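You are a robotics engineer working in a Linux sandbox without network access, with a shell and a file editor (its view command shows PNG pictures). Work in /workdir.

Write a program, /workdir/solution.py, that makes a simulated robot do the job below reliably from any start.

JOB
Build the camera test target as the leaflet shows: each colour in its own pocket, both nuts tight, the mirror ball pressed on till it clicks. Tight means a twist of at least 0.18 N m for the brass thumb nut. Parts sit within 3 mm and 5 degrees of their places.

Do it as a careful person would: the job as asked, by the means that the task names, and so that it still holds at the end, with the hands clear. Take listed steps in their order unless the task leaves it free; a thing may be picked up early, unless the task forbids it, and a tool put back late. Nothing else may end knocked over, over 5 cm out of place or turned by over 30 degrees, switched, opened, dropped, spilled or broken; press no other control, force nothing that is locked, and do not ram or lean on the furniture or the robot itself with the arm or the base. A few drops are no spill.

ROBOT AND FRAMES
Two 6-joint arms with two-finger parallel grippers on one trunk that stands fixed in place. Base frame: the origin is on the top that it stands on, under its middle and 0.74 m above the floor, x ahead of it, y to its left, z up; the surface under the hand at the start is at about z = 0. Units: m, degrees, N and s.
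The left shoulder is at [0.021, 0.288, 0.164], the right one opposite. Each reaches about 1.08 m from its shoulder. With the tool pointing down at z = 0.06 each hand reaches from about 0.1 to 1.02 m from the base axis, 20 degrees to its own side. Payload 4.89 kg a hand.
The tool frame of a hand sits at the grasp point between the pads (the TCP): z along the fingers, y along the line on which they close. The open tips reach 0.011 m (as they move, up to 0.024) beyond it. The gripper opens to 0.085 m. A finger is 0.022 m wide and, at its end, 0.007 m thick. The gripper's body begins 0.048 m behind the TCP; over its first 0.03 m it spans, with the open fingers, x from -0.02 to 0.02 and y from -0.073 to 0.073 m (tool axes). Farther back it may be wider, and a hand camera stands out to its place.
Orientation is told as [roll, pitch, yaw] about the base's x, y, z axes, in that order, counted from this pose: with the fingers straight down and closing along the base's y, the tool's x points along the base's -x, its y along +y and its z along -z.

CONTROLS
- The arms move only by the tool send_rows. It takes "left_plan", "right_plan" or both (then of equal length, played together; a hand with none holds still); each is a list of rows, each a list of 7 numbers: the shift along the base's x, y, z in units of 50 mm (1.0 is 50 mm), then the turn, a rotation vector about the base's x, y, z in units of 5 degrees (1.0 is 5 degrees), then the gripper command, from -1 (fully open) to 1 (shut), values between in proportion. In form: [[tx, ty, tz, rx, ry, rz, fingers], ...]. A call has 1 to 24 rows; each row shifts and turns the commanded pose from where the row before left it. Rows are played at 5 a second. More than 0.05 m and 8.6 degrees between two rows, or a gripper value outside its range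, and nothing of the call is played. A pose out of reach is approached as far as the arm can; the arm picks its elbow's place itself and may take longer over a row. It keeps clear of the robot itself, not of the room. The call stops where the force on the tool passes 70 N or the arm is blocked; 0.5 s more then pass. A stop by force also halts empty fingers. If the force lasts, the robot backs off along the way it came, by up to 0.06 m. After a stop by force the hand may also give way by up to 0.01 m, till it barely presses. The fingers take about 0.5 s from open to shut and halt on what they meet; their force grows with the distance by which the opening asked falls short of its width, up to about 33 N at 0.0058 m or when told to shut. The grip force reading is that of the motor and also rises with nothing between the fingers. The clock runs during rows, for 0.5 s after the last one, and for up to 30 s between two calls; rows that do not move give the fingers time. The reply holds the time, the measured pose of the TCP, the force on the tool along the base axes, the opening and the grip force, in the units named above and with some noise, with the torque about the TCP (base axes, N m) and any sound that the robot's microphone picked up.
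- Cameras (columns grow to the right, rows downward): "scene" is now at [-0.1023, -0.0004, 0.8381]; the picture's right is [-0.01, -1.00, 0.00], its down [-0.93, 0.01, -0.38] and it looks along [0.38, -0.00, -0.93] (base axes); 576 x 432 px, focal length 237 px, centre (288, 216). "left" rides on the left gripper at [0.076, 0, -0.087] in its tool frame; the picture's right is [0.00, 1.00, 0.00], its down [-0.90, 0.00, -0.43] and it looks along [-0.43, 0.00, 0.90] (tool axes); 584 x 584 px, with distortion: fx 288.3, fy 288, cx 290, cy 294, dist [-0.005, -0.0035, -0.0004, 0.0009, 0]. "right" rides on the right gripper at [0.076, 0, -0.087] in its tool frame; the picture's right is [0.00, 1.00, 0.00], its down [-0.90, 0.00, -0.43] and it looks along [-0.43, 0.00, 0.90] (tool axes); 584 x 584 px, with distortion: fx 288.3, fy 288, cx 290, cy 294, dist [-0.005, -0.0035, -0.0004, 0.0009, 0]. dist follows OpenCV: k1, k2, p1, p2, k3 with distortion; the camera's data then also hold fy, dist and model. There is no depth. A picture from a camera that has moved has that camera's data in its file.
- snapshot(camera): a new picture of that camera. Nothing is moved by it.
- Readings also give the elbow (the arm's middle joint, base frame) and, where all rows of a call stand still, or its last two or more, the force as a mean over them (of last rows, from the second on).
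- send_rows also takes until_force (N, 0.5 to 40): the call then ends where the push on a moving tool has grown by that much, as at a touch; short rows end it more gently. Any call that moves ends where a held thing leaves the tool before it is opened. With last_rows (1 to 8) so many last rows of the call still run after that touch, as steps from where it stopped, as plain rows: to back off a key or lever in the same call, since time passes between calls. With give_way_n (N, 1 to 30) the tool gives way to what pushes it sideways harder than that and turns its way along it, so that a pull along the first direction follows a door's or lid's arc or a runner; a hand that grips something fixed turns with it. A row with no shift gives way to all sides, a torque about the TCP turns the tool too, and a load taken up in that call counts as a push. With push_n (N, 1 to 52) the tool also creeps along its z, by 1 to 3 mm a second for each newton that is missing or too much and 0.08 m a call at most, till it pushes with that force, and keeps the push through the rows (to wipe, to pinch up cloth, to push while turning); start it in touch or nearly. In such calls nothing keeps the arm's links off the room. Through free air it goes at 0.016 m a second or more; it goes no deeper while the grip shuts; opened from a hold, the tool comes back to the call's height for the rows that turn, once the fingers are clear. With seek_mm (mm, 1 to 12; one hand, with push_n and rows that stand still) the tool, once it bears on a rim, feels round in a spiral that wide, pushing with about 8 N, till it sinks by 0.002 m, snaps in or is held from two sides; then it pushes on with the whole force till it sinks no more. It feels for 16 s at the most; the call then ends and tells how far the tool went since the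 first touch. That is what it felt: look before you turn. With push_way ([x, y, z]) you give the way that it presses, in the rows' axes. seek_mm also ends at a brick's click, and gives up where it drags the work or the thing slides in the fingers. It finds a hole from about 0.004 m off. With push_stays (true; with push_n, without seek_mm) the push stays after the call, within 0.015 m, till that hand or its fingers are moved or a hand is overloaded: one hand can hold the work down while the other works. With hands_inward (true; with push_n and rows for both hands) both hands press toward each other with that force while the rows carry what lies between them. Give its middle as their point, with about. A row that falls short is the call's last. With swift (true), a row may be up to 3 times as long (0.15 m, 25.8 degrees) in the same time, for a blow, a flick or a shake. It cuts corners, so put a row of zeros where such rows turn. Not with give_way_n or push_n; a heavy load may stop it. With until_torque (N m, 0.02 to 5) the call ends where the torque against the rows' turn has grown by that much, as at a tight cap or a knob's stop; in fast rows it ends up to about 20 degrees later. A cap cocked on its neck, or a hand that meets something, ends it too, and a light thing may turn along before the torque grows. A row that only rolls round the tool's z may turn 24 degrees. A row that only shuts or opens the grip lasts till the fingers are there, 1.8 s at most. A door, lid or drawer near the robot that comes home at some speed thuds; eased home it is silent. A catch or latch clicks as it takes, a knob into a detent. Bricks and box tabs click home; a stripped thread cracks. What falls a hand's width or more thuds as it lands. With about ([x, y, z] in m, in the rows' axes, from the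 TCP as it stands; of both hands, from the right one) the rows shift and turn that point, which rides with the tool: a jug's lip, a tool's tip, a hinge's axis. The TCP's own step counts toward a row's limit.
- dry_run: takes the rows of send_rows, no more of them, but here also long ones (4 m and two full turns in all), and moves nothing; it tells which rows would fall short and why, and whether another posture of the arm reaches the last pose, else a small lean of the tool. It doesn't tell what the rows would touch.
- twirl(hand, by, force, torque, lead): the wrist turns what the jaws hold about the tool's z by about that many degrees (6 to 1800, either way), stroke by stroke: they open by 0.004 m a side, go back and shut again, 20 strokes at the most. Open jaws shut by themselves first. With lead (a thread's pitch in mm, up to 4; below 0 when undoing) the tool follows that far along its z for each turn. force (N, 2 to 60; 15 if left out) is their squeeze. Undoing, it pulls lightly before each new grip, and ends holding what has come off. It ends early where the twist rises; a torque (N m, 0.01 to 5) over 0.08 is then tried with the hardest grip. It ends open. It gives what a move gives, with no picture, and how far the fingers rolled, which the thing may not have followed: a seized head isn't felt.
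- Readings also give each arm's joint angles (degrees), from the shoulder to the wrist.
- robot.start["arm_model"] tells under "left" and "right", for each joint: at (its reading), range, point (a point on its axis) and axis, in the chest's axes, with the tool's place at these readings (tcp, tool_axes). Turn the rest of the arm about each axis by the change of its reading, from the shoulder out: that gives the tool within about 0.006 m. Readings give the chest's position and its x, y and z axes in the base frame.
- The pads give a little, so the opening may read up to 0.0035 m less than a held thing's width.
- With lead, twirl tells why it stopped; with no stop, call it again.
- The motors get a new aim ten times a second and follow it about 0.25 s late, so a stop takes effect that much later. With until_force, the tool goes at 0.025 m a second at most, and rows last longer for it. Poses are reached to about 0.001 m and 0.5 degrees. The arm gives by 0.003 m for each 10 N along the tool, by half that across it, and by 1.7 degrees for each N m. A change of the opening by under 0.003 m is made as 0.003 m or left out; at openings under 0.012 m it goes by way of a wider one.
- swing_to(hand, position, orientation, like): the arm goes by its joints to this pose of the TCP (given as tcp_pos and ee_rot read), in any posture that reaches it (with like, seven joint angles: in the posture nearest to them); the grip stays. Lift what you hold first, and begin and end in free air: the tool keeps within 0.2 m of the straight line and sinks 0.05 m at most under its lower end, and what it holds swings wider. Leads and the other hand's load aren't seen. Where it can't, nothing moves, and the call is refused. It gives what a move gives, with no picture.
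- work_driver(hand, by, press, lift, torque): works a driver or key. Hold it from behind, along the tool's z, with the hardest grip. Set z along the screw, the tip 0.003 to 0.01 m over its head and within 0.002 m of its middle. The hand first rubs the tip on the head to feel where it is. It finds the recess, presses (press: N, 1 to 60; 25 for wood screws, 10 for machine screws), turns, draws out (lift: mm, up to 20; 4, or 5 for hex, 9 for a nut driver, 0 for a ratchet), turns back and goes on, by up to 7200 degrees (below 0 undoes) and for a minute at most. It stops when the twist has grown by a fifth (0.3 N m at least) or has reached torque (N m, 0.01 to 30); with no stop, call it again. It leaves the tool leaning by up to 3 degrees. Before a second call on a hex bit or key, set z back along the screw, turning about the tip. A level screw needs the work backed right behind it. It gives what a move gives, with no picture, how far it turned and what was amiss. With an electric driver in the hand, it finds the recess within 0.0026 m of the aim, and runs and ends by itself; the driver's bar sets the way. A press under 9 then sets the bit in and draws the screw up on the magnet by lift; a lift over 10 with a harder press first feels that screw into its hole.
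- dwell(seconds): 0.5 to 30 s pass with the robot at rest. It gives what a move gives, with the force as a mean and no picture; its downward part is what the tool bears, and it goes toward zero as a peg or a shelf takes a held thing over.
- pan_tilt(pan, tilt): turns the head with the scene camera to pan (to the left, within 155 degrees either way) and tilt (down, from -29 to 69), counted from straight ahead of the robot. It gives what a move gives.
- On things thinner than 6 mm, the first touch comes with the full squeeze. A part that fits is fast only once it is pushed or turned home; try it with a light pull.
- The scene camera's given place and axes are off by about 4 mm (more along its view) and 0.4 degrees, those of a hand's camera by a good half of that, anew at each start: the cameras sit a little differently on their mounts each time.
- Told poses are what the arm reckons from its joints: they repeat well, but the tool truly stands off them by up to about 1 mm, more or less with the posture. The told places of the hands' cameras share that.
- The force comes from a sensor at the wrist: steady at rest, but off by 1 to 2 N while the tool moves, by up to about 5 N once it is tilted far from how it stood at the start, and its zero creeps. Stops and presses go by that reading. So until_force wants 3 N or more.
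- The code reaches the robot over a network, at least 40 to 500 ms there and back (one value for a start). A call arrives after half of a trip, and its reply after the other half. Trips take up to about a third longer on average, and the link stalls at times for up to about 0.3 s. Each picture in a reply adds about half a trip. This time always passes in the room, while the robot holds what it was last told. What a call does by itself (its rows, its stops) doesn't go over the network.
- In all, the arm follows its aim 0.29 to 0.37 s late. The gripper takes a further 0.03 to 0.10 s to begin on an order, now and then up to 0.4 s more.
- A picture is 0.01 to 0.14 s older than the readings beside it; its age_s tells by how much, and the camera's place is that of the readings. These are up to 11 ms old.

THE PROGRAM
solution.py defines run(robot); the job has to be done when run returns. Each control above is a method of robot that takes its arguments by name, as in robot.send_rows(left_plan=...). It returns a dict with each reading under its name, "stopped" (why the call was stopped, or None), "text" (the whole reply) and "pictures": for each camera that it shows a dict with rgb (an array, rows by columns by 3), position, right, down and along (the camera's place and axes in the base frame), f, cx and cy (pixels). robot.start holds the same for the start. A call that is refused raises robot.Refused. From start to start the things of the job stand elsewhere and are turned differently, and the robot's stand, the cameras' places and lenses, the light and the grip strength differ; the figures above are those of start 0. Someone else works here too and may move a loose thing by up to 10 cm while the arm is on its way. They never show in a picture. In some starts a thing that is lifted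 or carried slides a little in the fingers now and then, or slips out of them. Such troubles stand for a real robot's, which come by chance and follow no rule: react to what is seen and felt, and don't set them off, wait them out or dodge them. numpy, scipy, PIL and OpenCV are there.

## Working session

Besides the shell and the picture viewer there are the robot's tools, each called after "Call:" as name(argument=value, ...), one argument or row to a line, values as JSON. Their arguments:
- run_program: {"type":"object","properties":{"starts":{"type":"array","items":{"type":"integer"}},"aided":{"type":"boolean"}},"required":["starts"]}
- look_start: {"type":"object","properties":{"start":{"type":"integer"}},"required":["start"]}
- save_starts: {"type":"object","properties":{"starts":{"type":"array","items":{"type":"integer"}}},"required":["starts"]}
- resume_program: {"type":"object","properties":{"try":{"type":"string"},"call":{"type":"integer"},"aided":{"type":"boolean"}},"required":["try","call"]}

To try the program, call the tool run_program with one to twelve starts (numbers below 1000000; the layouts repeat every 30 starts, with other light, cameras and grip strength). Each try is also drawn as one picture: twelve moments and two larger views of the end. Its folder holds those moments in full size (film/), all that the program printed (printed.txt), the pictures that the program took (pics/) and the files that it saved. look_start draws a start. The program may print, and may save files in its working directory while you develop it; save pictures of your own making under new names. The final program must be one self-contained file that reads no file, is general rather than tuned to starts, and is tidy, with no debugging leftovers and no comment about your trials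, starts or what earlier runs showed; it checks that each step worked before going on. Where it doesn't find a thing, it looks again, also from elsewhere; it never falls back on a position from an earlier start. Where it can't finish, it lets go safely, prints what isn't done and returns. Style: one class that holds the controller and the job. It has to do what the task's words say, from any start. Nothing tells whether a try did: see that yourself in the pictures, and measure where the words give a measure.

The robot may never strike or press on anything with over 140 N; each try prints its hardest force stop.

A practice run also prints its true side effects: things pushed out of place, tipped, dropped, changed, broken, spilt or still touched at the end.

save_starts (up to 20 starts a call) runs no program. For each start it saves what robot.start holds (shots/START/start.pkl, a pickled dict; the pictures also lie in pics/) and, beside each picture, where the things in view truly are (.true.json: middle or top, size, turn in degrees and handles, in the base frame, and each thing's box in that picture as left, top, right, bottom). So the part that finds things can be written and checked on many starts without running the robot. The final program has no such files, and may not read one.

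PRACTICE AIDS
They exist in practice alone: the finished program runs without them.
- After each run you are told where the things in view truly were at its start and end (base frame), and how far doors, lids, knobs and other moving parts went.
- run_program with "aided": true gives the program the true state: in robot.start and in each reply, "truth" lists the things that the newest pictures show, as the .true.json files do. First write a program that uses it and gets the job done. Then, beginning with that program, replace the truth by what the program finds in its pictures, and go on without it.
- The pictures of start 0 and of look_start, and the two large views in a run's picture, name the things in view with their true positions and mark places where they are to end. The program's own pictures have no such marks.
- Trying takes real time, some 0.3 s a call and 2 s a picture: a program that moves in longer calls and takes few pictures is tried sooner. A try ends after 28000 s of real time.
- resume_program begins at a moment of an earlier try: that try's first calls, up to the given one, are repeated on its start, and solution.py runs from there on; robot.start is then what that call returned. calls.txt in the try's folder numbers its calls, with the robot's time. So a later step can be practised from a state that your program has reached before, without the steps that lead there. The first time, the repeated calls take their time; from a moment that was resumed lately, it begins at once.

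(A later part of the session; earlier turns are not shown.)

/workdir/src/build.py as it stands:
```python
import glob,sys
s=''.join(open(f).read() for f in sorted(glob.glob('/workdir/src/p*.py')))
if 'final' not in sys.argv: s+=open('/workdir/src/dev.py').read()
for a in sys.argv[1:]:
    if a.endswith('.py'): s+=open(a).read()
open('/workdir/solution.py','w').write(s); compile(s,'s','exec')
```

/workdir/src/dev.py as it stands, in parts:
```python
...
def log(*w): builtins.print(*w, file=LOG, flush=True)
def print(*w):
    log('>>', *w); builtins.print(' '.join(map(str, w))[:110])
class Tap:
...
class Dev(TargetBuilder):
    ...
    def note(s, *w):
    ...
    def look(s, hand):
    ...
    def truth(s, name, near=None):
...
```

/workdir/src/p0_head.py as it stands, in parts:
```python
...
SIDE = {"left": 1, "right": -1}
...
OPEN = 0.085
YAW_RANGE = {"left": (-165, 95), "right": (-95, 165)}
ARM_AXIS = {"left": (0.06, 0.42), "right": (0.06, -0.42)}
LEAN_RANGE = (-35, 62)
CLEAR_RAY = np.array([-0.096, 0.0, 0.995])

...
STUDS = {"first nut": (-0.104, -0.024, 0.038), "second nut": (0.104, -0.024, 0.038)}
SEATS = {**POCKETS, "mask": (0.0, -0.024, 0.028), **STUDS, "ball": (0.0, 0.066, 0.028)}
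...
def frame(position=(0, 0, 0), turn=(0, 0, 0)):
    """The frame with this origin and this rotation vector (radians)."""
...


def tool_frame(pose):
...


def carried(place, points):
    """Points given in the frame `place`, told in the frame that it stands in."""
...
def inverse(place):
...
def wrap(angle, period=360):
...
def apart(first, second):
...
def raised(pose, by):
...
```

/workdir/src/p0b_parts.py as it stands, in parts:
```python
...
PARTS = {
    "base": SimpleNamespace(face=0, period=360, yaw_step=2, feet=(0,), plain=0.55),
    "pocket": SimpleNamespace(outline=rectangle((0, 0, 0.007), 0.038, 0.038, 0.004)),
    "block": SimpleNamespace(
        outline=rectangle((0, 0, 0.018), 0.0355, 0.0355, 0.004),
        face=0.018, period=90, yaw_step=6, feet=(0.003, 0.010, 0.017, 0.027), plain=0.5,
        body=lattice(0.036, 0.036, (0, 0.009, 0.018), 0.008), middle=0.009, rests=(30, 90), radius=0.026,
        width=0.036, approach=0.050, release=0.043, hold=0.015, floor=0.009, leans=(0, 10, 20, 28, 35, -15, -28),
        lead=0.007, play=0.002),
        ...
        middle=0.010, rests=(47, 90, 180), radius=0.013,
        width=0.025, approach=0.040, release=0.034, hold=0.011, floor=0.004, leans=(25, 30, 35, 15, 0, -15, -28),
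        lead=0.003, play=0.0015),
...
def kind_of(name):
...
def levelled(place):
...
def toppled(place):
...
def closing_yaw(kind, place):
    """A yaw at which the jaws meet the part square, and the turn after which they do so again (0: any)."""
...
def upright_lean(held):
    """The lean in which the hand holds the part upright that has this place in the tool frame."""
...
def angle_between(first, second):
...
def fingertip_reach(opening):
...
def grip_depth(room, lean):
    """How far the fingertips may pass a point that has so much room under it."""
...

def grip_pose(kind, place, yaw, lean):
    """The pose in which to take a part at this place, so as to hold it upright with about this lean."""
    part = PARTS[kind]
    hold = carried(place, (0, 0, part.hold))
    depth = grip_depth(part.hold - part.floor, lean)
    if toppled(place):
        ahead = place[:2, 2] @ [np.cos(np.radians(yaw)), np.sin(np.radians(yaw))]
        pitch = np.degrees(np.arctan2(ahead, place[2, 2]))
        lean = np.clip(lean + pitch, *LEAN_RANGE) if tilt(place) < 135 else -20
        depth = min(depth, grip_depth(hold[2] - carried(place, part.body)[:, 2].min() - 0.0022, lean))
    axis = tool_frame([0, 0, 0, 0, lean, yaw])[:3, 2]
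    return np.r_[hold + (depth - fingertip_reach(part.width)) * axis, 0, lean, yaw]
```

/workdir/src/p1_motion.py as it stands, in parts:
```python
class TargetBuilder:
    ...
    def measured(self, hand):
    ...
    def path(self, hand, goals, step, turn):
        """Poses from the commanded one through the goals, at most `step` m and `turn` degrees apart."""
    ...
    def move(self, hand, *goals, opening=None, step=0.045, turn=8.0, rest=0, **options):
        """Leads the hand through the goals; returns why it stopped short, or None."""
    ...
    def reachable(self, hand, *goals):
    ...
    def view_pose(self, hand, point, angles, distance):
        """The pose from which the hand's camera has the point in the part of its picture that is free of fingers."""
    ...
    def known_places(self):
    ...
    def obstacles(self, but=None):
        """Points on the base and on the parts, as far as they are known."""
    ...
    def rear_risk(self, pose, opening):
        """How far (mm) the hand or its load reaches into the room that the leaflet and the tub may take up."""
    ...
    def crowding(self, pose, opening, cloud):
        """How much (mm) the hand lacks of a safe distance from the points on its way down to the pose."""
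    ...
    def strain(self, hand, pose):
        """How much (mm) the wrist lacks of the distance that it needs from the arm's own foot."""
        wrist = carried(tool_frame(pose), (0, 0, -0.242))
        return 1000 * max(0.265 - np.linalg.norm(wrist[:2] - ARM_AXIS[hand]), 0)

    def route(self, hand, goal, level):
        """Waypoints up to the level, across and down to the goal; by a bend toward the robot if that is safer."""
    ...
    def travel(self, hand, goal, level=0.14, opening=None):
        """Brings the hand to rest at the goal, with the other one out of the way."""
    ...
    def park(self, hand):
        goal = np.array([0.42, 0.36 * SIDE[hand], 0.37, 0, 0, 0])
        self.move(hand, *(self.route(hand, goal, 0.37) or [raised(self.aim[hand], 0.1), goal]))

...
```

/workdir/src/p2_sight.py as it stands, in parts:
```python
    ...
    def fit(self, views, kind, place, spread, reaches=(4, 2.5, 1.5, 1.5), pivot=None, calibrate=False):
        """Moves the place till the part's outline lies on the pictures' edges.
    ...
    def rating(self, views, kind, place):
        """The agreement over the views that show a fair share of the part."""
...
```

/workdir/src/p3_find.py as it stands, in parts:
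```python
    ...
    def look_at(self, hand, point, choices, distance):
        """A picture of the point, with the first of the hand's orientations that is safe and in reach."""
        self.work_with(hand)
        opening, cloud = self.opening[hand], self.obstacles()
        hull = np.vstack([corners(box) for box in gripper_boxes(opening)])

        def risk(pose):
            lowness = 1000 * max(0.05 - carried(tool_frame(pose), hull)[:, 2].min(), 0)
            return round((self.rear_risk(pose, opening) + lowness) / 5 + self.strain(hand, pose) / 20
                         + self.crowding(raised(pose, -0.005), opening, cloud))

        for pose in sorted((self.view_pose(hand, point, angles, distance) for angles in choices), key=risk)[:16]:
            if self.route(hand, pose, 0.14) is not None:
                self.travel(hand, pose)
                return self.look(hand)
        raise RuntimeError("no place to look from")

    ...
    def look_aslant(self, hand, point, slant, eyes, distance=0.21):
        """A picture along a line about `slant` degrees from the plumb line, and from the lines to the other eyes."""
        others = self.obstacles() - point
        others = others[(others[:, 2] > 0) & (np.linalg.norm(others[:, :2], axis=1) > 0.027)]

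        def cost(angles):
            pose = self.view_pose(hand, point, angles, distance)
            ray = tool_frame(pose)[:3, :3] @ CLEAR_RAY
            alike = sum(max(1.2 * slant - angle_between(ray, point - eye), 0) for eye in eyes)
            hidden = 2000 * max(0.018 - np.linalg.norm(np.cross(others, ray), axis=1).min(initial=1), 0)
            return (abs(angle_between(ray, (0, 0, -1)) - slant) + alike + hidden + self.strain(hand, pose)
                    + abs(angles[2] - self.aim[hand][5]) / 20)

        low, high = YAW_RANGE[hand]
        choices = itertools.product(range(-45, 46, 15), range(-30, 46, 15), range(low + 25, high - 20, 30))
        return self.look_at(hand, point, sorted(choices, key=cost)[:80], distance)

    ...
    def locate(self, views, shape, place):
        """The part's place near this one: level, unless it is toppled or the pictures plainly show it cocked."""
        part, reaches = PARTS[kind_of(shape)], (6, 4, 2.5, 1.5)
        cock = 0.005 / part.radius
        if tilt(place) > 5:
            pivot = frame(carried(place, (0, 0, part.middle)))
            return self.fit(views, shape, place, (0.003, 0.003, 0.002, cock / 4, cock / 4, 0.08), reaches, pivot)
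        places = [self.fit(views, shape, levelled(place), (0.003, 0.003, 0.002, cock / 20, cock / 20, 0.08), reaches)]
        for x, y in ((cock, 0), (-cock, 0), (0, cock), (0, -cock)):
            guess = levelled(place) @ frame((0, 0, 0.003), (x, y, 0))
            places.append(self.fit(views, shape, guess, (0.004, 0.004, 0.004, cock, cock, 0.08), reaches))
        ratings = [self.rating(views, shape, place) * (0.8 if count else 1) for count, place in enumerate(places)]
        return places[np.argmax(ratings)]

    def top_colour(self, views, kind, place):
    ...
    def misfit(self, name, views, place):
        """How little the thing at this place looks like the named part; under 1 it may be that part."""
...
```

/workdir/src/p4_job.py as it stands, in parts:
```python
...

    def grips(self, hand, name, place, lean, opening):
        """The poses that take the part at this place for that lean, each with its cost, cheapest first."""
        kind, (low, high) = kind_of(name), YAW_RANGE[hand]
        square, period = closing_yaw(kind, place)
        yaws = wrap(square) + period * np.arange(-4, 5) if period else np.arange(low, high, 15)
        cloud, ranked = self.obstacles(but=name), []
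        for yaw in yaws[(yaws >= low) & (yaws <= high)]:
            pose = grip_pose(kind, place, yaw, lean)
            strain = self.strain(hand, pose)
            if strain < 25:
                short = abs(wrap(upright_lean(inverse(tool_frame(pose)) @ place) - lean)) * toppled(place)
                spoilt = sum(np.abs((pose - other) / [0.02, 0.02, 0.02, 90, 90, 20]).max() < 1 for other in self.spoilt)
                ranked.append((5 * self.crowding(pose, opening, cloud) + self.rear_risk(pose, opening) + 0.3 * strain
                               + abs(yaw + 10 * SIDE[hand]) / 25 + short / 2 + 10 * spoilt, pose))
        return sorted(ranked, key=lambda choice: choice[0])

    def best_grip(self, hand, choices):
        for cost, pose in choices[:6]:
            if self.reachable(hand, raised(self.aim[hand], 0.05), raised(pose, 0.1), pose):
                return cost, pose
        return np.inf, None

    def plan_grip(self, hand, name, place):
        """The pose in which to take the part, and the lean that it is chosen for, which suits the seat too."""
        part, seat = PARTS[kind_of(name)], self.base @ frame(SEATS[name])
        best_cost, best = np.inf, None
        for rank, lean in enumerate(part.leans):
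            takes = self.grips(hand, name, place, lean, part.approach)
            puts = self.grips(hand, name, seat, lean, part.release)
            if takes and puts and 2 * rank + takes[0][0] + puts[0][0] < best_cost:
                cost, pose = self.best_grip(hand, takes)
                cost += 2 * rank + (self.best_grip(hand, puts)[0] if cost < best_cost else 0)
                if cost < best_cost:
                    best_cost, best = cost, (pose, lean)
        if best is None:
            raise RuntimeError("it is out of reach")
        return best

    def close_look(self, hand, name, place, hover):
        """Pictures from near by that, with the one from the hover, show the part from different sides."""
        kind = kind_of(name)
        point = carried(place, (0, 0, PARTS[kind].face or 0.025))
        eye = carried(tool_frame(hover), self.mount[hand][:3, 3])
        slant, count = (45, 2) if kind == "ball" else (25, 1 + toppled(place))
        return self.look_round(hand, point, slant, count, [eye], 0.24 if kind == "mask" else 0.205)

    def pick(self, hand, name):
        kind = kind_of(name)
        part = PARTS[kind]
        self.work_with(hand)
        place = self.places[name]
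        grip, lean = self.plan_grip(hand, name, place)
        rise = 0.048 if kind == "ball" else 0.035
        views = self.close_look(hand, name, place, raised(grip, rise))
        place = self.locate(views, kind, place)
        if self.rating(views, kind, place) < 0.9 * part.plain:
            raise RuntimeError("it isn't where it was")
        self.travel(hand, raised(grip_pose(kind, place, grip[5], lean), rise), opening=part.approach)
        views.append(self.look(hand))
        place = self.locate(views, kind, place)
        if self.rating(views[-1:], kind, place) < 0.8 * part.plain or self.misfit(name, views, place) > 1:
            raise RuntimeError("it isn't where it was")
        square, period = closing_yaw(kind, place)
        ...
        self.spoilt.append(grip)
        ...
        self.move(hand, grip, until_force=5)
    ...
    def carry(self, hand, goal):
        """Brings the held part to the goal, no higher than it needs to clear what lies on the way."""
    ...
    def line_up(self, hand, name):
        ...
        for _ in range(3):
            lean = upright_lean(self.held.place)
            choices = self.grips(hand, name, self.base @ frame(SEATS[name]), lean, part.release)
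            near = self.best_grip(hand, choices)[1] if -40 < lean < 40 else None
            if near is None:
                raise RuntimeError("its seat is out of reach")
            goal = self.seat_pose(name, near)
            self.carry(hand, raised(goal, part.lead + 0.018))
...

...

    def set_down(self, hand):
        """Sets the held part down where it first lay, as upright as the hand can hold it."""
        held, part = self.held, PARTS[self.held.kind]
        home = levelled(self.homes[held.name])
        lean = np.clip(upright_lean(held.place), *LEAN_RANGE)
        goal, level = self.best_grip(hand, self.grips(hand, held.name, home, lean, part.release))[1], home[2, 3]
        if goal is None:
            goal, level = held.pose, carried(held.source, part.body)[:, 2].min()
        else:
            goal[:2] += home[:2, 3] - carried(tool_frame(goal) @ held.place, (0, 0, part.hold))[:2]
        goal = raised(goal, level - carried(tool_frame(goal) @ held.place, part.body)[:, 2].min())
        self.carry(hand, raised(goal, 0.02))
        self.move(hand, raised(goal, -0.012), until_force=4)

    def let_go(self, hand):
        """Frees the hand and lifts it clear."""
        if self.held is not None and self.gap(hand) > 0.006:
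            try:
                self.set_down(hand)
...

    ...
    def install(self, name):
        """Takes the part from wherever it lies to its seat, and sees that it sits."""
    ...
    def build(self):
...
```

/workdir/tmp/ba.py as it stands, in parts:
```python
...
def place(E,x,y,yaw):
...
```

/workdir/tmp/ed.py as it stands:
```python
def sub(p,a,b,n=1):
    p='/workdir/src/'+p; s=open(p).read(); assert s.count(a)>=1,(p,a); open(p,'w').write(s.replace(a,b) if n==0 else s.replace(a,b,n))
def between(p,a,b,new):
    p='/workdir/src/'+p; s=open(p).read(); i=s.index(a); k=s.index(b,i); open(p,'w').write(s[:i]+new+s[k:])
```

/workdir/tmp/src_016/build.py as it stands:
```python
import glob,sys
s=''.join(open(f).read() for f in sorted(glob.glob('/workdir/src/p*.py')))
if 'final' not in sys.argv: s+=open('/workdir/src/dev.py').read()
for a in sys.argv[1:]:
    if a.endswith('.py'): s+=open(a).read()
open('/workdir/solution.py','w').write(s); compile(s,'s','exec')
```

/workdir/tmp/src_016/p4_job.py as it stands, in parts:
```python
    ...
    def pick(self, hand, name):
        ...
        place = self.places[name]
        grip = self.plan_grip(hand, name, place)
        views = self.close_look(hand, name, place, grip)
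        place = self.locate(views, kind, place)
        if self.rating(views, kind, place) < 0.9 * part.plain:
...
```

View /workdir/runs/018_start6/film.png

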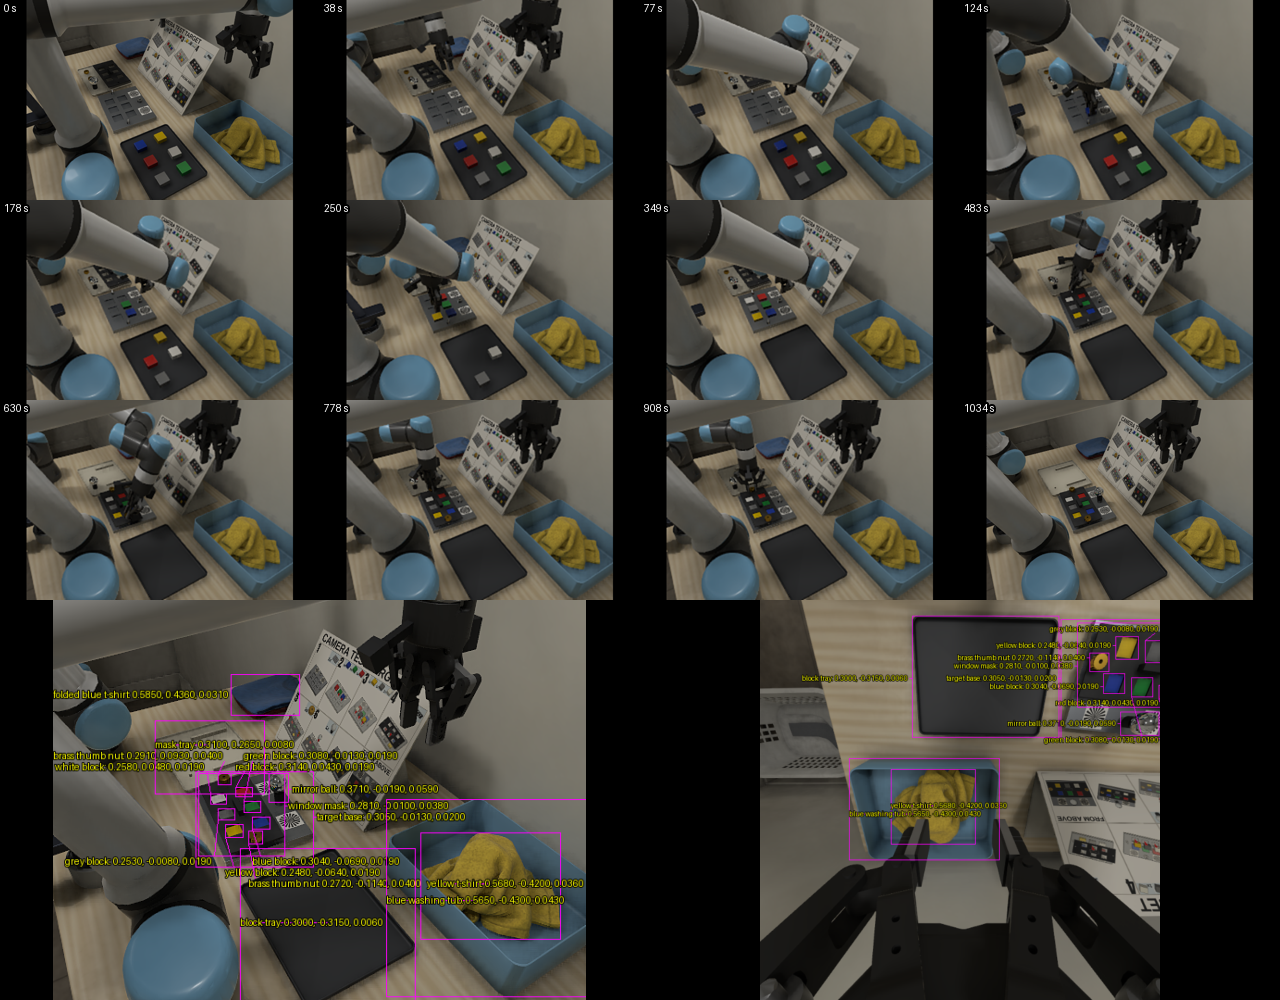

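```bash
cd /workdir; python3 - <<'E'
exec(open('/workdir/tmp/ed.py').read())
sub('p0_head.py','CLEAR_RAY =','WRIST = (0, 0, -0.242)\nCLEAR_RAY =')
sub('p1_motion.py','''        wrist = carried(tool_frame(pose), (0, 0, -0.242))
        return 1000 * max(0.265 - np.linalg.norm(wrist[:2] - ARM_AXIS[hand]), 0)
''','''        wrist = carried(tool_frame(pose), WRIST)
        return 1000 * max(0.265 - np.linalg.norm(wrist[:2] - ARM_AXIS[hand]), 0)
''')
sub('p1_motion.py','goal = np.array([0.42, 0.36 * SIDE[hand], 0.37, 0, 0, 0])','goal = np.array([0.34, 0.56 * SIDE[hand], 0.37, 0, 0, 0])')
sub('p3_find.py','''        for pose in sorted((self.view_pose(hand, point, angles, distance) for angles in choices), key=risk)[:16]:
            if self.route(hand, pose, 0.14) is not None:
                self.travel(hand, pose)
                return self.look(hand)
        raise''','''        poses = [self.view_pose(hand, point, angles, distance) for angles in choices]
        wrists = np.array([carried(tool_frame(pose), WRIST) for pose in poses])
        risks = np.array([risk(pose) for pose in poses], float)
        for _ in range(min(len(poses), 30)):
            best = risks.argmin()
            if self.route(hand, poses[best], 0.14) is not None:
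                self.travel(hand, poses[best])
                return self.look(hand)
            risks += 0.6 * (np.linalg.norm(wrists - wrists[best], axis=1) < 0.06)
            risks[best] = np.inf
        raise''')
sub('p3_find.py','sorted(choices, key=cost)[:80]','sorted(choices, key=cost)[:150]')
sub('p3_find.py','''        ratings = [self.rating(views, shape, place) * (0.8 if count else 1) for count, place in enumerate(places)]
        return places[np.argmax(ratings)]
''','''        if shape == "nut":
            flipped = places[0] @ frame((0, 0, 2 * part.middle), (np.pi, 0, 0))
            places.append(self.fit(views, shape, flipped, (0.003, 0.003, 0.004, cock / 20, cock / 20, 0.08), reaches))
        ratings = [self.rating(views, shape, place) * (0.8 if 0 < count < 5 else 1) for count, place in enumerate(places)]
        return places[np.argmax(ratings)]
''')
sub('p4_job.py','''        place = self.places[name]
        grip, lean''','''        place = planned = self.places[name]
        grip, lean''')
sub('p4_job.py','''        if self.rating(views[-1:], kind, place) < 0.8 * part.plain or self.misfit(name, views, place) > 1:
''','''        if (self.rating(views[-1:], kind, place) < 0.8 * part.plain or self.misfit(name, views, place) > 1
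                or angle_between(place[:3, 2], planned[:3, 2]) > 25):
''')
between('p4_job.py','    def set_down(','    def let_go(','''    def set_down(self, hand):
        """Sets the held part down where it or another first lay, as upright as the hand can hold it."""
        held, part = self.held, PARTS[self.held.kind]
        lean = np.clip(upright_lean(held.place), *LEAN_RANGE)
        choices = []
        for name, home in self.homes.items():
            on_floor = kind_of(name) in ("block", "nut") and held.kind != "mask"
            if (name == held.name or on_floor) and all(apart(home, other) > 0.045 for other in self.known_places().values()):
                for cost, pose in self.grips(hand, held.name, levelled(home), lean, part.release)[:2]:
                    points = carried(tool_frame(pose) @ held.place, np.vstack([(0, 0, part.hold), part.body]))
                    pose[:3] += home[:3, 3] - [*points[0, :2], points[:, 2].min()]
                    choices.append((cost + 20 * np.linalg.norm(pose[:2] - self.aim[hand][:2]), pose))
        goal = self.best_grip(hand, sorted(choices, key=lambda choice: choice[0]))[1]
        goal = held.pose if goal is None else goal
        self.carry(hand, raised(goal, 0.02))
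        self.move(hand, raised(goal, -0.012), until_force=4)

''')
sub('p0b_parts.py','leans=(0, 10, 20, 28, 35, -15, -28)','leans=(0, 10, 20, 28, 35, -15, -28, 42)')
sub('p0b_parts.py','leans=(25, 30, 35, 15, 0, -15, -28)','leans=(25, 30, 35, 15, 0, -15, -28, 42)')
sub('p4_job.py','if -40 < lean < 40 else None','if -40 < lean < 46 else None')
E
python3 tmp/resume.py runs/017_start3 -1 "
j.places.pop('first nut', None); j.places.pop('second nut', None)
j.install('first nut'); j.install('second nut')"; cat > tmp/show.sh <<'E'
d=${2:-$(ls -d /workdir/runs/* | tail -1)}; echo $d; grep -v "cal \|rests\|  base\|lifted" $d/log.txt | sed 's/  */ /g; s/stopped in row [0-9]* ([a-z]* hand): //; s/; the comm.*//' | cut -c1-150 | head -${1:-60}
E
```

```text
call 212
```

Call:
resume_program(
  try="017_start3",
  call=212,
  aided=true,
)

```text
start 3: the program ran to its end; ended at 760 s after 574 calls; force stops 0; side effects: none; picture: runs/022_start3/film.png
truly, at the start (base frame, m): target base middle [0.284, -0.03, 0.02], turned -165.0 degrees; red block middle [0.268, -0.318, 0.013], turned -85.0 degrees; green block middle [0.354, -0.386, 0.013], turned -85.0 degrees; blue block middle [0.26, -0.242, 0.013], turned -85.0 degrees; white block middle [0.324, -0.323, 0.013], turned -177.0 degrees; grey block middle [0.275, -0.394, 0.013], turned -85.0 degrees; yellow block middle [0.34, -0.235, 0.013], turned -85.0 degrees; window mask middle [0.341, 0.265, 0.025], turned -89.0 degrees; brass thumb nut middle [0.237, 0.338, 0.012], turned -89.0 degrees; mirror ball middle [0.236, 0.193, 0.035], turned -89.0 degrees; target leaflet middle [0.591, 0.037, 0.133], turned -89.0 degrees; yellow t-shirt middle [0.568, -0.42, 0.036], its own corners (two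 of the hem, then the upper outer ends) [[0.489, -0.425, 0.005], [0.561, -0.417, 0.005], [0.617, -0.519, 0.005], [0.513, -0.344, 0.005]], the middle of its top edge [0.652, -0.443, 0.009], 20% lying open; blue washing tub middle [0.565, -0.43, 0.043], turned -90.0 degrees; block tray middle [0.307, -0.314, 0.006], turned -85.0 degrees; mask tray middle [0.303, 0.264, 0.008], turned -89.0 degrees; folded blue t-shirt middle [0.585, 0.436, 0.031], turned -89.0 degrees
truly, at the end (base frame, m): target base middle [0.284, -0.03, 0.02], turned -165.0 degrees; red block middle [0.268, -0.318, 0.013], turned -85.0 degrees; blue block middle [0.258, -0.223, 0.013], turned -83.0 degrees; white block middle [0.324, -0.323, 0.013], turned -177.0 degrees; grey block middle [0.275, -0.394, 0.013], turned -85.0 degrees; yellow block middle [0.34, -0.235, 0.013], turned -85.0 degrees; window mask middle [0.341, 0.265, 0.025], turned -89.0 degrees; brass thumb nut middle [0.256, 0.314, 0.012], turned 46.0 degrees; brass thumb nut middle [0.24, 0.265, 0.014], turned -82.0 degrees; mirror ball middle [0.235, 0.193, 0.035], turned -87.0 degrees; mask tray middle [0.303, 0.264, 0.008], turned -89.0 degrees; target leaflet middle [0.591, 0.037, 0.133], turned -89.0 degrees; folded blue t-shirt middle [0.585, 0.436, 0.031], turned -89.0 degrees; folded red t-shirt middle [0.595, 0.44, 0.01], turned -91.0 degrees
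first nut: it is out of reach
first nut: it is out of reach
first nut: it is out of reach
first nut: it is out of reach
first nut: it is out of reach
first nut: it is out of reach
first nut: it is out of reach
first nut: it is out of reach
first nut: it is out of reach
first nut: it is out of reach
CRASH
```

```bash
sh /workdir/tmp/show.sh
```

```text
/workdir/runs/022_start3
 [219 310s v1] found {'first': [240, 267, 0, 0], 'second': [255, 315, -1, 0]}
 [231 327s v4] spot [240.3 267.2 10.2] 0.20 [237.7 259.8 9.3 68.5 47.2] az 68 T(240 265 f-4 y-82 t47)
>> first nut: it is out of reach
 [247 345s v6] found {'second': [254, 313, 0, 0]}
 [316 383s v9] spot [240. 264. 13.] 0.22 [237.5 259.2 7.9 62.8 46.1] az 65 T(240 265 f-4 y-82 t47)
>> first nut: it is out of reach
 [334 402s v11] found {'second': [255, 315, -1, 0], 'first': [240, 268, 1, 0]}
 [346 419s v14] spot [240. 267.6 11.3] 0.20 [237.8 259.8 9.5 68.5 47.5] az 68 T(240 265 f-4 y-82 t47)
>> first nut: it is out of reach
 [362 438s v16] found {'second': [254, 313, 0, 0], 'first': [240, 266, -2, 0]}
 [431 476s v19] spot [240.2 266.3 8.1] 0.23 [237.4 259. 7.7 62.7 47.4] az 64 T(240 265 f-4 y-82 t47)
>> first nut: it is out of reach
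 [449 496s v21] found {'second': [255, 315, -1, 0], 'first': [240, 267, 0, 0]}
 [461 513s v24] spot [240.3 267.4 9.9] 0.21 [237.7 259.9 9.5 66. 47.4] az 68 T(240 265 f-4 y-82 t47)
>> first nut: it is out of reach
 [477 531s v26] found {'second': [254, 313, 1, 0]}
 [546 568s v29] spot [240. 262. 18.] 0.22 [237.4 259.1 7.9 62.3 46.1] az 64 T(240 265 f-4 y-82 t47)
>> first nut: it is out of reach
 [564 588s v31] found {'second': [255, 315, -1, 0], 'first': [240, 267, 0, 0]}
 [576 605s v34] spot [240.2 267.4 9.8] 0.21 [237.6 259.9 9.2 68.2 46.5] az 68 T(240 265 f-4 y-82 t47)
>> first nut: it is out of reach
 [592 623s v36] found {'second': [254, 313, 0, 0], 'first': [240, 267, -2, 0]}
 [661 660s v39] spot [240. 266.8 7.9] 0.23 [237.1 259. 7.6 62.6 47.7] az 64 T(240 265 f-4 y-82 t47)
>> first nut: it is out of reach
 [679 680s v41] found {'second': [255, 314, 0, 0], 'first': [240, 267, -1, 0]}
 [691 697s v44] spot [240.3 267.1 9.2] 0.21 [237.5 259.8 9.3 65. 47. ] az 67 T(240 265 f-4 y-82 t47)
>> first nut: it is out of reach
 [707 716s v46] found {'second': [254, 313, 0, 0], 'first': [240, 267, -3, 0]}
 [776 753s v49] spot [240. 266.7 7.4] 0.22 [237.3 258.7 8. 64.2 49.9] az 65 T(240 265 f-4 y-82 t47)
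>> first nut: it is out of reach
Traceback (most recent call last):
 File "solution.py", line 1451, in run
 j.install('first nut'); j.install('second nut')
 ~~~~~~~~~^^^^^^^^^^^^^
 File "solution.py", line 1234, in install
 raise RuntimeError(f"the {name} isn't in its place")
RuntimeError: the first nut isn't in its place

>> CRASH
```

```bash
cd /workdir; python3 - <<'E'
exec(open('/workdir/tmp/ed.py').read())
s=open('src/p0b_parts.py').read(); i=s.index('def grip_pose(')
open('src/p0b_parts.py','w').write(s[:i]+'''def grip_pose(kind, place, yaw, lean):
    """The hand's pose, with this yaw and lean, whose jaws lie round the part at this place."""
    part = PARTS[kind]
    hold, tool = carried(place, (0, 0, part.hold)), tool_frame([0, 0, 0, 0, lean, yaw])
    depth = grip_depth(part.hold - part.floor, lean)
    if toppled(place):
        upright = min(abs(upright_lean(inverse(tool) @ place)), 45)
        depth = min(max(grip_depth(part.hold - part.floor, upright), 0.004),
                    grip_depth(hold[2] - carried(place, part.body)[:, 2].min() - 0.0022, lean))
    return np.r_[hold + (depth - fingertip_reach(part.width)) * tool[:3, 2], 0, lean, yaw]


''')
between('p4_job.py','    def grips(','    def close_look(','''    def grips(self, hand, name, place, lean, opening):
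        """The poses with this lean that take the part at this place, each with its cost, cheapest first."""
        kind, (low, high) = kind_of(name), YAW_RANGE[hand]
        square, period = closing_yaw(kind, place)
        yaws = wrap(square) + period * np.arange(-4, 5) if period else np.arange(low, high, 15)
        cloud, ranked = self.obstacles(but=name), []
        for yaw in yaws[(yaws >= low) & (yaws <= high)]:
            pose = grip_pose(kind, place, yaw, lean)
            strain = self.strain(hand, pose)
            hold = carried(inverse(tool_frame(pose)) @ place, (0, 0, PARTS[kind].hold))
            if strain < 25 and hold[2] < fingertip_reach(PARTS[kind].width) + 0.0005:
                spoilt = sum(np.abs((pose - other) / [0.02, 0.02, 0.02, 90, 90, 20]).max() < 1 for other in self.spoilt)
                ranked.append(SimpleNamespace(pose=pose, cost=(
                    5 * self.crowding(pose, opening, cloud) + self.rear_risk(pose, opening) + 0.3 * strain
                    + abs(yaw + 10 * SIDE[hand]) / 25 + 10 * spoilt)))
        return sorted(ranked, key=lambda grip: grip.cost)

    def seat_grips(self, hand, name, lean):
        """The grips that seat a part which the hand holds upright at this lean; none if that is too steep."""
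        part = PARTS[kind_of(name)]
        if not min(part.leans) - 8 < lean < max(part.leans) + 8:
            return []
        return self.grips(hand, name, self.base @ frame(SEATS[name]), lean, part.release)

    def first_in_reach(self, hand, grips):
        lifted = raised(self.aim[hand], 0.05)
        return next((grip.pose for grip in grips[:8] if self.reachable(hand, lifted, raised(grip.pose, 0.1), grip.pose)), None)

    def plan_grip(self, hand, name, place):
        """The pose in which to take the part: one that suits its seat too, or else one in which to shift it."""
        part, plans, puts = PARTS[kind_of(name)], [], {}
        for lean in np.linspace(*LEAN_RANGE, 12) if toppled(place) else part.leans:
            for take in self.grips(hand, name, place, lean, part.approach)[:4]:
                upright = round(upright_lean(inverse(tool_frame(take.pose)) @ place)) if toppled(place) else lean
                if upright not in puts:
                    puts[upright] = self.seat_grips(hand, name, upright)
                if puts[upright]:
                    rank = np.abs(np.subtract(part.leans, upright)).argmin()
                    plans.append((take.cost + 2 * rank + puts[upright][0].cost, [take], puts[upright]))
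                plans.append((take.cost + 60 + abs(upright - np.clip(upright, *LEAN_RANGE)) / 2, [take]))
        for _, *stages in sorted(plans, key=lambda plan: plan[0])[:40]:
            if all(self.first_in_reach(hand, grips) is not None for grips in stages):
                return stages[0][0].pose
        raise RuntimeError("it is out of reach")

''')
sub('p4_job.py','''        grip, lean = self.plan_grip(hand, name, place)
''','''        grip = self.plan_grip(hand, name, place)
        lean = grip[4]
''')
sub('p4_job.py','''            lean = upright_lean(self.held.place)
            choices = self.grips(hand, name, self.base @ frame(SEATS[name]), lean, part.release)
            near = self.best_grip(hand, choices)[1] if -40 < lean < 46 else None
            if near is None:
                raise RuntimeError("its seat is out of reach")
''','''            grips = self.seat_grips(hand, name, upright_lean(self.held.place))
            near = self.first_in_reach(hand, grips)
            if near is None:
                raise RuntimeError("its seat is out of reach" if grips else "it has to be set upright first")
''')
sub('p4_job.py','''                for cost, pose in self.grips(hand, held.name, levelled(home), lean, part.release)[:2]:
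                    points = carried(tool_frame(pose) @ held.place, np.vstack([(0, 0, part.hold), part.body]))
                    pose[:3] += home[:3, 3] - [*points[0, :2], points[:, 2].min()]
                    choices.append((cost + 20 * np.linalg.norm(pose[:2] - self.aim[hand][:2]), pose))
        goal = self.best_grip(hand, sorted(choices, key=lambda choice: choice[0]))[1]
''','''                for grip in self.grips(hand, held.name, levelled(home), lean, part.release)[:3]:
                    points = carried(tool_frame(grip.pose) @ held.place, np.vstack([(0, 0, part.hold), part.body]))
                    grip.pose[:3] += home[:3, 3] - [*points[0, :2], points[:, 2].min()]
                    grip.cost += 20 * np.linalg.norm(grip.pose[:2] - self.aim[hand][:2])
                    choices.append(grip)
        goal = self.first_in_reach(hand, sorted(choices, key=lambda grip: grip.cost))
''')
sub('p4_job.py','if strain < 25 and hold[2] < fingertip_reach(PARTS[kind].width) + 0.0005:','if strain < 25 and (not toppled(place) or hold[2] < fingertip_reach(PARTS[kind].width) + 0.0005):')
E
python3 tmp/resume.py runs/017_start3 -1 "
j.places.pop('first nut', None); j.places.pop('second nut', None)
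j.install('first nut'); j.install('second nut')"
```

```text
call 212
```

Call:
resume_program(
  try="017_start3",
  call=212,
  aided=true,
)

```text
start 3: the program ran to its end; ended at 757 s after 342 calls; force stops 0; side effects: none; picture: runs/023_start3/film.png
truly, at the start (base frame, m): target base middle [0.284, -0.03, 0.02], turned -165.0 degrees; red block middle [0.268, -0.318, 0.013], turned -85.0 degrees; green block middle [0.354, -0.386, 0.013], turned -85.0 degrees; blue block middle [0.26, -0.242, 0.013], turned -85.0 degrees; white block middle [0.324, -0.323, 0.013], turned -177.0 degrees; grey block middle [0.275, -0.394, 0.013], turned -85.0 degrees; yellow block middle [0.34, -0.235, 0.013], turned -85.0 degrees; window mask middle [0.341, 0.265, 0.025], turned -89.0 degrees; brass thumb nut middle [0.237, 0.338, 0.012], turned -89.0 degrees; mirror ball middle [0.236, 0.193, 0.035], turned -89.0 degrees; target leaflet middle [0.591, 0.037, 0.133], turned -89.0 degrees; yellow t-shirt middle [0.568, -0.42, 0.036], its own corners (two of the hem, then the upper outer ends) [[0.489, -0.425, 0.005], [0.561, -0.417, 0.005], [0.617, -0.519, 0.005], [0.513, -0.344, 0.005]], the middle of its top edge [0.652, -0.443, 0.009], 20% lying open; blue washing tub middle [0.565, -0.43, 0.043], turned -90.0 degrees; block tray middle [0.307, -0.314, 0.006], turned -85.0 degrees; mask tray middle [0.303, 0.264, 0.008], turned -89.0 degrees; folded blue t-shirt middle [0.585, 0.436, 0.031], turned -89.0 degrees
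truly, at the end (base frame, m): target base middle [0.284, -0.029, 0.02], turned -166.0 degrees; red block middle [0.268, -0.318, 0.013], turned -85.0 degrees; green block middle [0.354, -0.386, 0.013], turned -85.0 degrees; blue block middle [0.258, -0.223, 0.013], turned -83.0 degrees; white block middle [0.324, -0.323, 0.013], turned -177.0 degrees; grey block middle [0.275, -0.394, 0.013], turned -85.0 degrees; yellow block middle [0.34, -0.235, 0.013], turned -85.0 degrees; window mask middle [0.341, 0.266, 0.025], turned -89.0 degrees; brass thumb nut middle [0.177, -0.032, 0.046], turned 6.0 degrees; brass thumb nut middle [0.379, 0.02, 0.046], turned -5.0 degrees; mirror ball middle [0.235, 0.193, 0.035], turned -86.0 degrees; block tray middle [0.307, -0.314, 0.006], turned -85.0 degrees; target leaflet middle [0.591, 0.037, 0.133], turned -89.0 degrees; yellow t-shirt middle [0.568, -0.42, 0.036], its own corners (two of the hem, then the upper outer ends) [[0.489, -0.425, 0.005], [0.561, -0.417, 0.005], [0.617, -0.519, 0.005], [0.513, -0.344, 0.005]], the middle of its top edge [0.652, -0.443, 0.009], 20% lying open; mask tray middle [0.303, 0.264, 0.008], turned -89.0 degrees; blue washing tub middle [0.565, -0.43, 0.043], turned -90.0 degrees
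first nut: it has to be set upright first
first nut: it isn't where it was
second nut: it isn't where it was
second nut: it has to be set upright first
second nut: it has to be set upright first
second nut: it has to be set upright first
```

```bash
sh /workdir/tmp/show.sh 45
```

```text
/workdir/runs/023_start3
 [219 310s v1] found {'first': [240, 267, 0, 0], 'second': [255, 315, -1, 0]}
 [231 327s v4] spot [240.3 267.2 10.2] 0.20 [237.6 259.8 9.2 64.7 47. ] az 67 T(240 265 f-4 y-82 t47)
 [253 352s v8] closed [ 238.1 259.6 9.2 -112.9 45.9] T(240 265 f-4 y-83 t47)
 [255 354s v9] picked first nut left [237.7 259.8 9.2 64.6 45.9] pose [ 17.9 -112.8] 0.0239
>> first nut: it has to be set upright first
 [270 378s v11] found {'second': [255, 315, 0, 0], 'first': [236, 270, 6, 0]}
 [282 395s v14] spot [235.5 269.9 15.7] 0.14 [236.3 269.4 3.7 0.1 0.2] az -176 T(237 269 f4 y68 t0)
>> first nut: it isn't where it was
 [299 415s v18] found {'second': [255, 315, -1, 0], 'first': [230, 240, 5, 0]}
 [311 433s v21] spot [230.1 240. 15.1] 0.15 [230.8 239.5 3.9 0.1 0.3] az -176 T(231 239 f4 y68 t0)
 [325 454s v24] closed [230.4 240.1 4.1 60.2 0.4] T(230 240 f4 y68 t1)
 [327 456s v25] picked first nut left [230.9 239.8 4.1 0.1 0.5] pose [24.9 60.2] 0.0256
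 [331 461s v26] held [-0.5 -0.2 -0. 0. -0. -0. ] r0.54 [377. 20.5 58.4 -15.1 0.2] T(378 21 f58 y-7 t1)
 [334 466s v26] above 0.4 err [ 0.1 0.2 0.5 -0.3 0.1 -0.3] F [1.2, -0.8, -0.5]
 STOP 335 it sank and bears again, or is held from two sides
 SEEK ['the left tool went since the first touch: [0.0, -0.0001, -0.0004]']
 [335 471s v26] above -0.1 err [ 0.1 0.1 0.1 0.3 -0.3 0.5] F [1.5, 0.0, -1.4]
 [345 482s v28] sits first nut True [-0.2 0.2 -0.2 0.1 0. -0. ] r0.64 T(378 20 f38 y-4 t0)
>> second nut: it isn't where it was
 [362 502s v32] found {'second': [255, 314, 0, 0]}
 [374 519s v35] spot [255.2 314.5 10.3] 0.16 [255.5 314.5 20.5 179.9 179.8] az 176 T(256 314 f4 y46 t180)
 [391 548s v39] closed [255.8 313.9 20.6 15.4 179. ] T(256 314 f4 y45 t180)
 [393 550s v40] picked second nut left [255.6 314.7 20.6 179.9 178.9] pose [ -17.4 -164.5] 0.0253
>> second nut: it has to be set upright first
 [411 578s v42] found {}
 [423 595s v45] spot [240. 270. 23.] 0.21 [244.9 278.1 16.3 39.6 91.1] az -137 T(239 272 f-1 y-46 t90)
 [439 615s v49] closed [244.6 278. 16.4 43.2 89.4] T(239 272 f-1 y-46 t90)
 [441 617s v50] picked second nut left [ 244.7 277.9 16.4 -130.1 89.4] pose [ 9.1 43.2] 0.0239
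>> second nut: it has to be set upright first
 [458 638s v52] found {'second': [236, 269, 3, 0]}
 [470 654s v55] spot [236.5 268.7 12.8] 0.19 [ 242.1 272.8 8.8 -133.1 45. ] az -135 T(238 269 f-4 y14 t47)
 [490 675s v59] closed [242.4 272.8 9.1 44.7 45.7] T(238 269 f-4 y13 t47)
 [492 677s v60] picked second nut left [ 242.2 272.9 9.1 -133. 45.7] pose [17.9 44.3] 0.0239
>> second nut: it has to be set upright first
 [509 697s v62] found {'second': [237, 269, 7, 0]}
 [521 714s v65] spot [237.1 269.3 16.9] 0.15 [237.9 269.2 3.9 0.1 0.2] az -177 T(238 269 f4 y22 t0)
 [534 729s v68] closed [237.9 268.8 3.9 0.1 0.5] T(238 269 f4 y22 t0)
 [536 731s v69] picked second nut left [237.9 268.9 3.9 0.1 0.5] pose [25. 0.1] 0.0239
 [540 735s v70] held [ 0.3 -0.3 0. -0. -0. -0. ] r0.67 [176.3 -32.9 58.7 -14.9 0.2] T(177 -33 f59 y7 t0)
 [543 740s v70] above 0.0 err [-0.2 0.1 0. -0.3 0.1 -0.5] F [2.0, -1.2, -0.6]
 STOP 544 it sank and bears again, or is held from two sides
 SEEK ['the left tool went since the first touch: [0.0002, 0.0016, -0.0002]']
 [544 745s v70] above -0.2 err [ 0. 1.9 -0.2 -0.4 0. -0.9] F [2.2, 4.9, 0.2]
 [554 756s v72] sits second nut True [-0.6 0. 0.6 -0.1 0. 0. ] r0.62 T(177 -32 f38 y6 t0)
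```

```bash
cd /workdir; cat > tmp/x_drop.py <<'E'

class Dropper(Dev):
    EXTRA = False
    def carry(s, hand, goal):
        n = s.held.name
        if s.todo.get(n, 0) > 0 and apart(frame(goal[:3]), frame(s.aim[hand][:3])) > .08:
            s.todo[n] -= 1
            real = s.move
            def move(h, *goals, **k):
                s.move = real; del s.move
                poses = s.path(h, list(goals), .045, 8)[:60]
                cut = max(2, int(len(poses) * s.rng.uniform(.15, .9)))
                rows = s.rows(h, poses[:cut + 1]) 
                for r in rows[-2:]: r[6] = 1 - 2 * (PARTS[s.held.kind].width + .012) / OPEN
                for i in range(0, len(rows), 24)[::1]: s.reading = s.robot.send_rows(**{h + '_plan': rows[i:i + 24]})
                s.aim[h] = s.measured(h); s.move(h, raised(s.aim[h], .05), opening=.07); s.move(h, opening=0); s.look(h)
                s.note('DROP', n, s.aim[h][:3] * 1e3, s.truth(n))
                return 'dropped'
            s.move = move
        return super().carry(hand, goal)
    def screw_nuts(s):
        for n in STUDS: s.install(n)
def run(robot):
    j = Dropper(Tap(robot)); j.rng = np.random.default_rng(int(abs(robot.start['left_tcp_pos'][0]) * 1e4))
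    j.todo = {'red block': 1, 'grey block': 1, 'white block': 1, 'mask': 1, 'second nut': 1, 'ball': 1}
    try: j.build()
    except Exception: log(traceback.format_exc()); print('CRASH')
    pickle.dump(Dev.V, open('views.pkl', 'wb'))
E
sed -i "s/builtins.print(' '.join(map(str, w))\[:110\])/(w[0].startswith(('Stopped', 'The', 'CRASH')) and builtins.print(' '.join(map(str, w))[:90]))/" src/dev.py; python3 src/build.py tmp/x_drop.py
```

```text
(no output)
```

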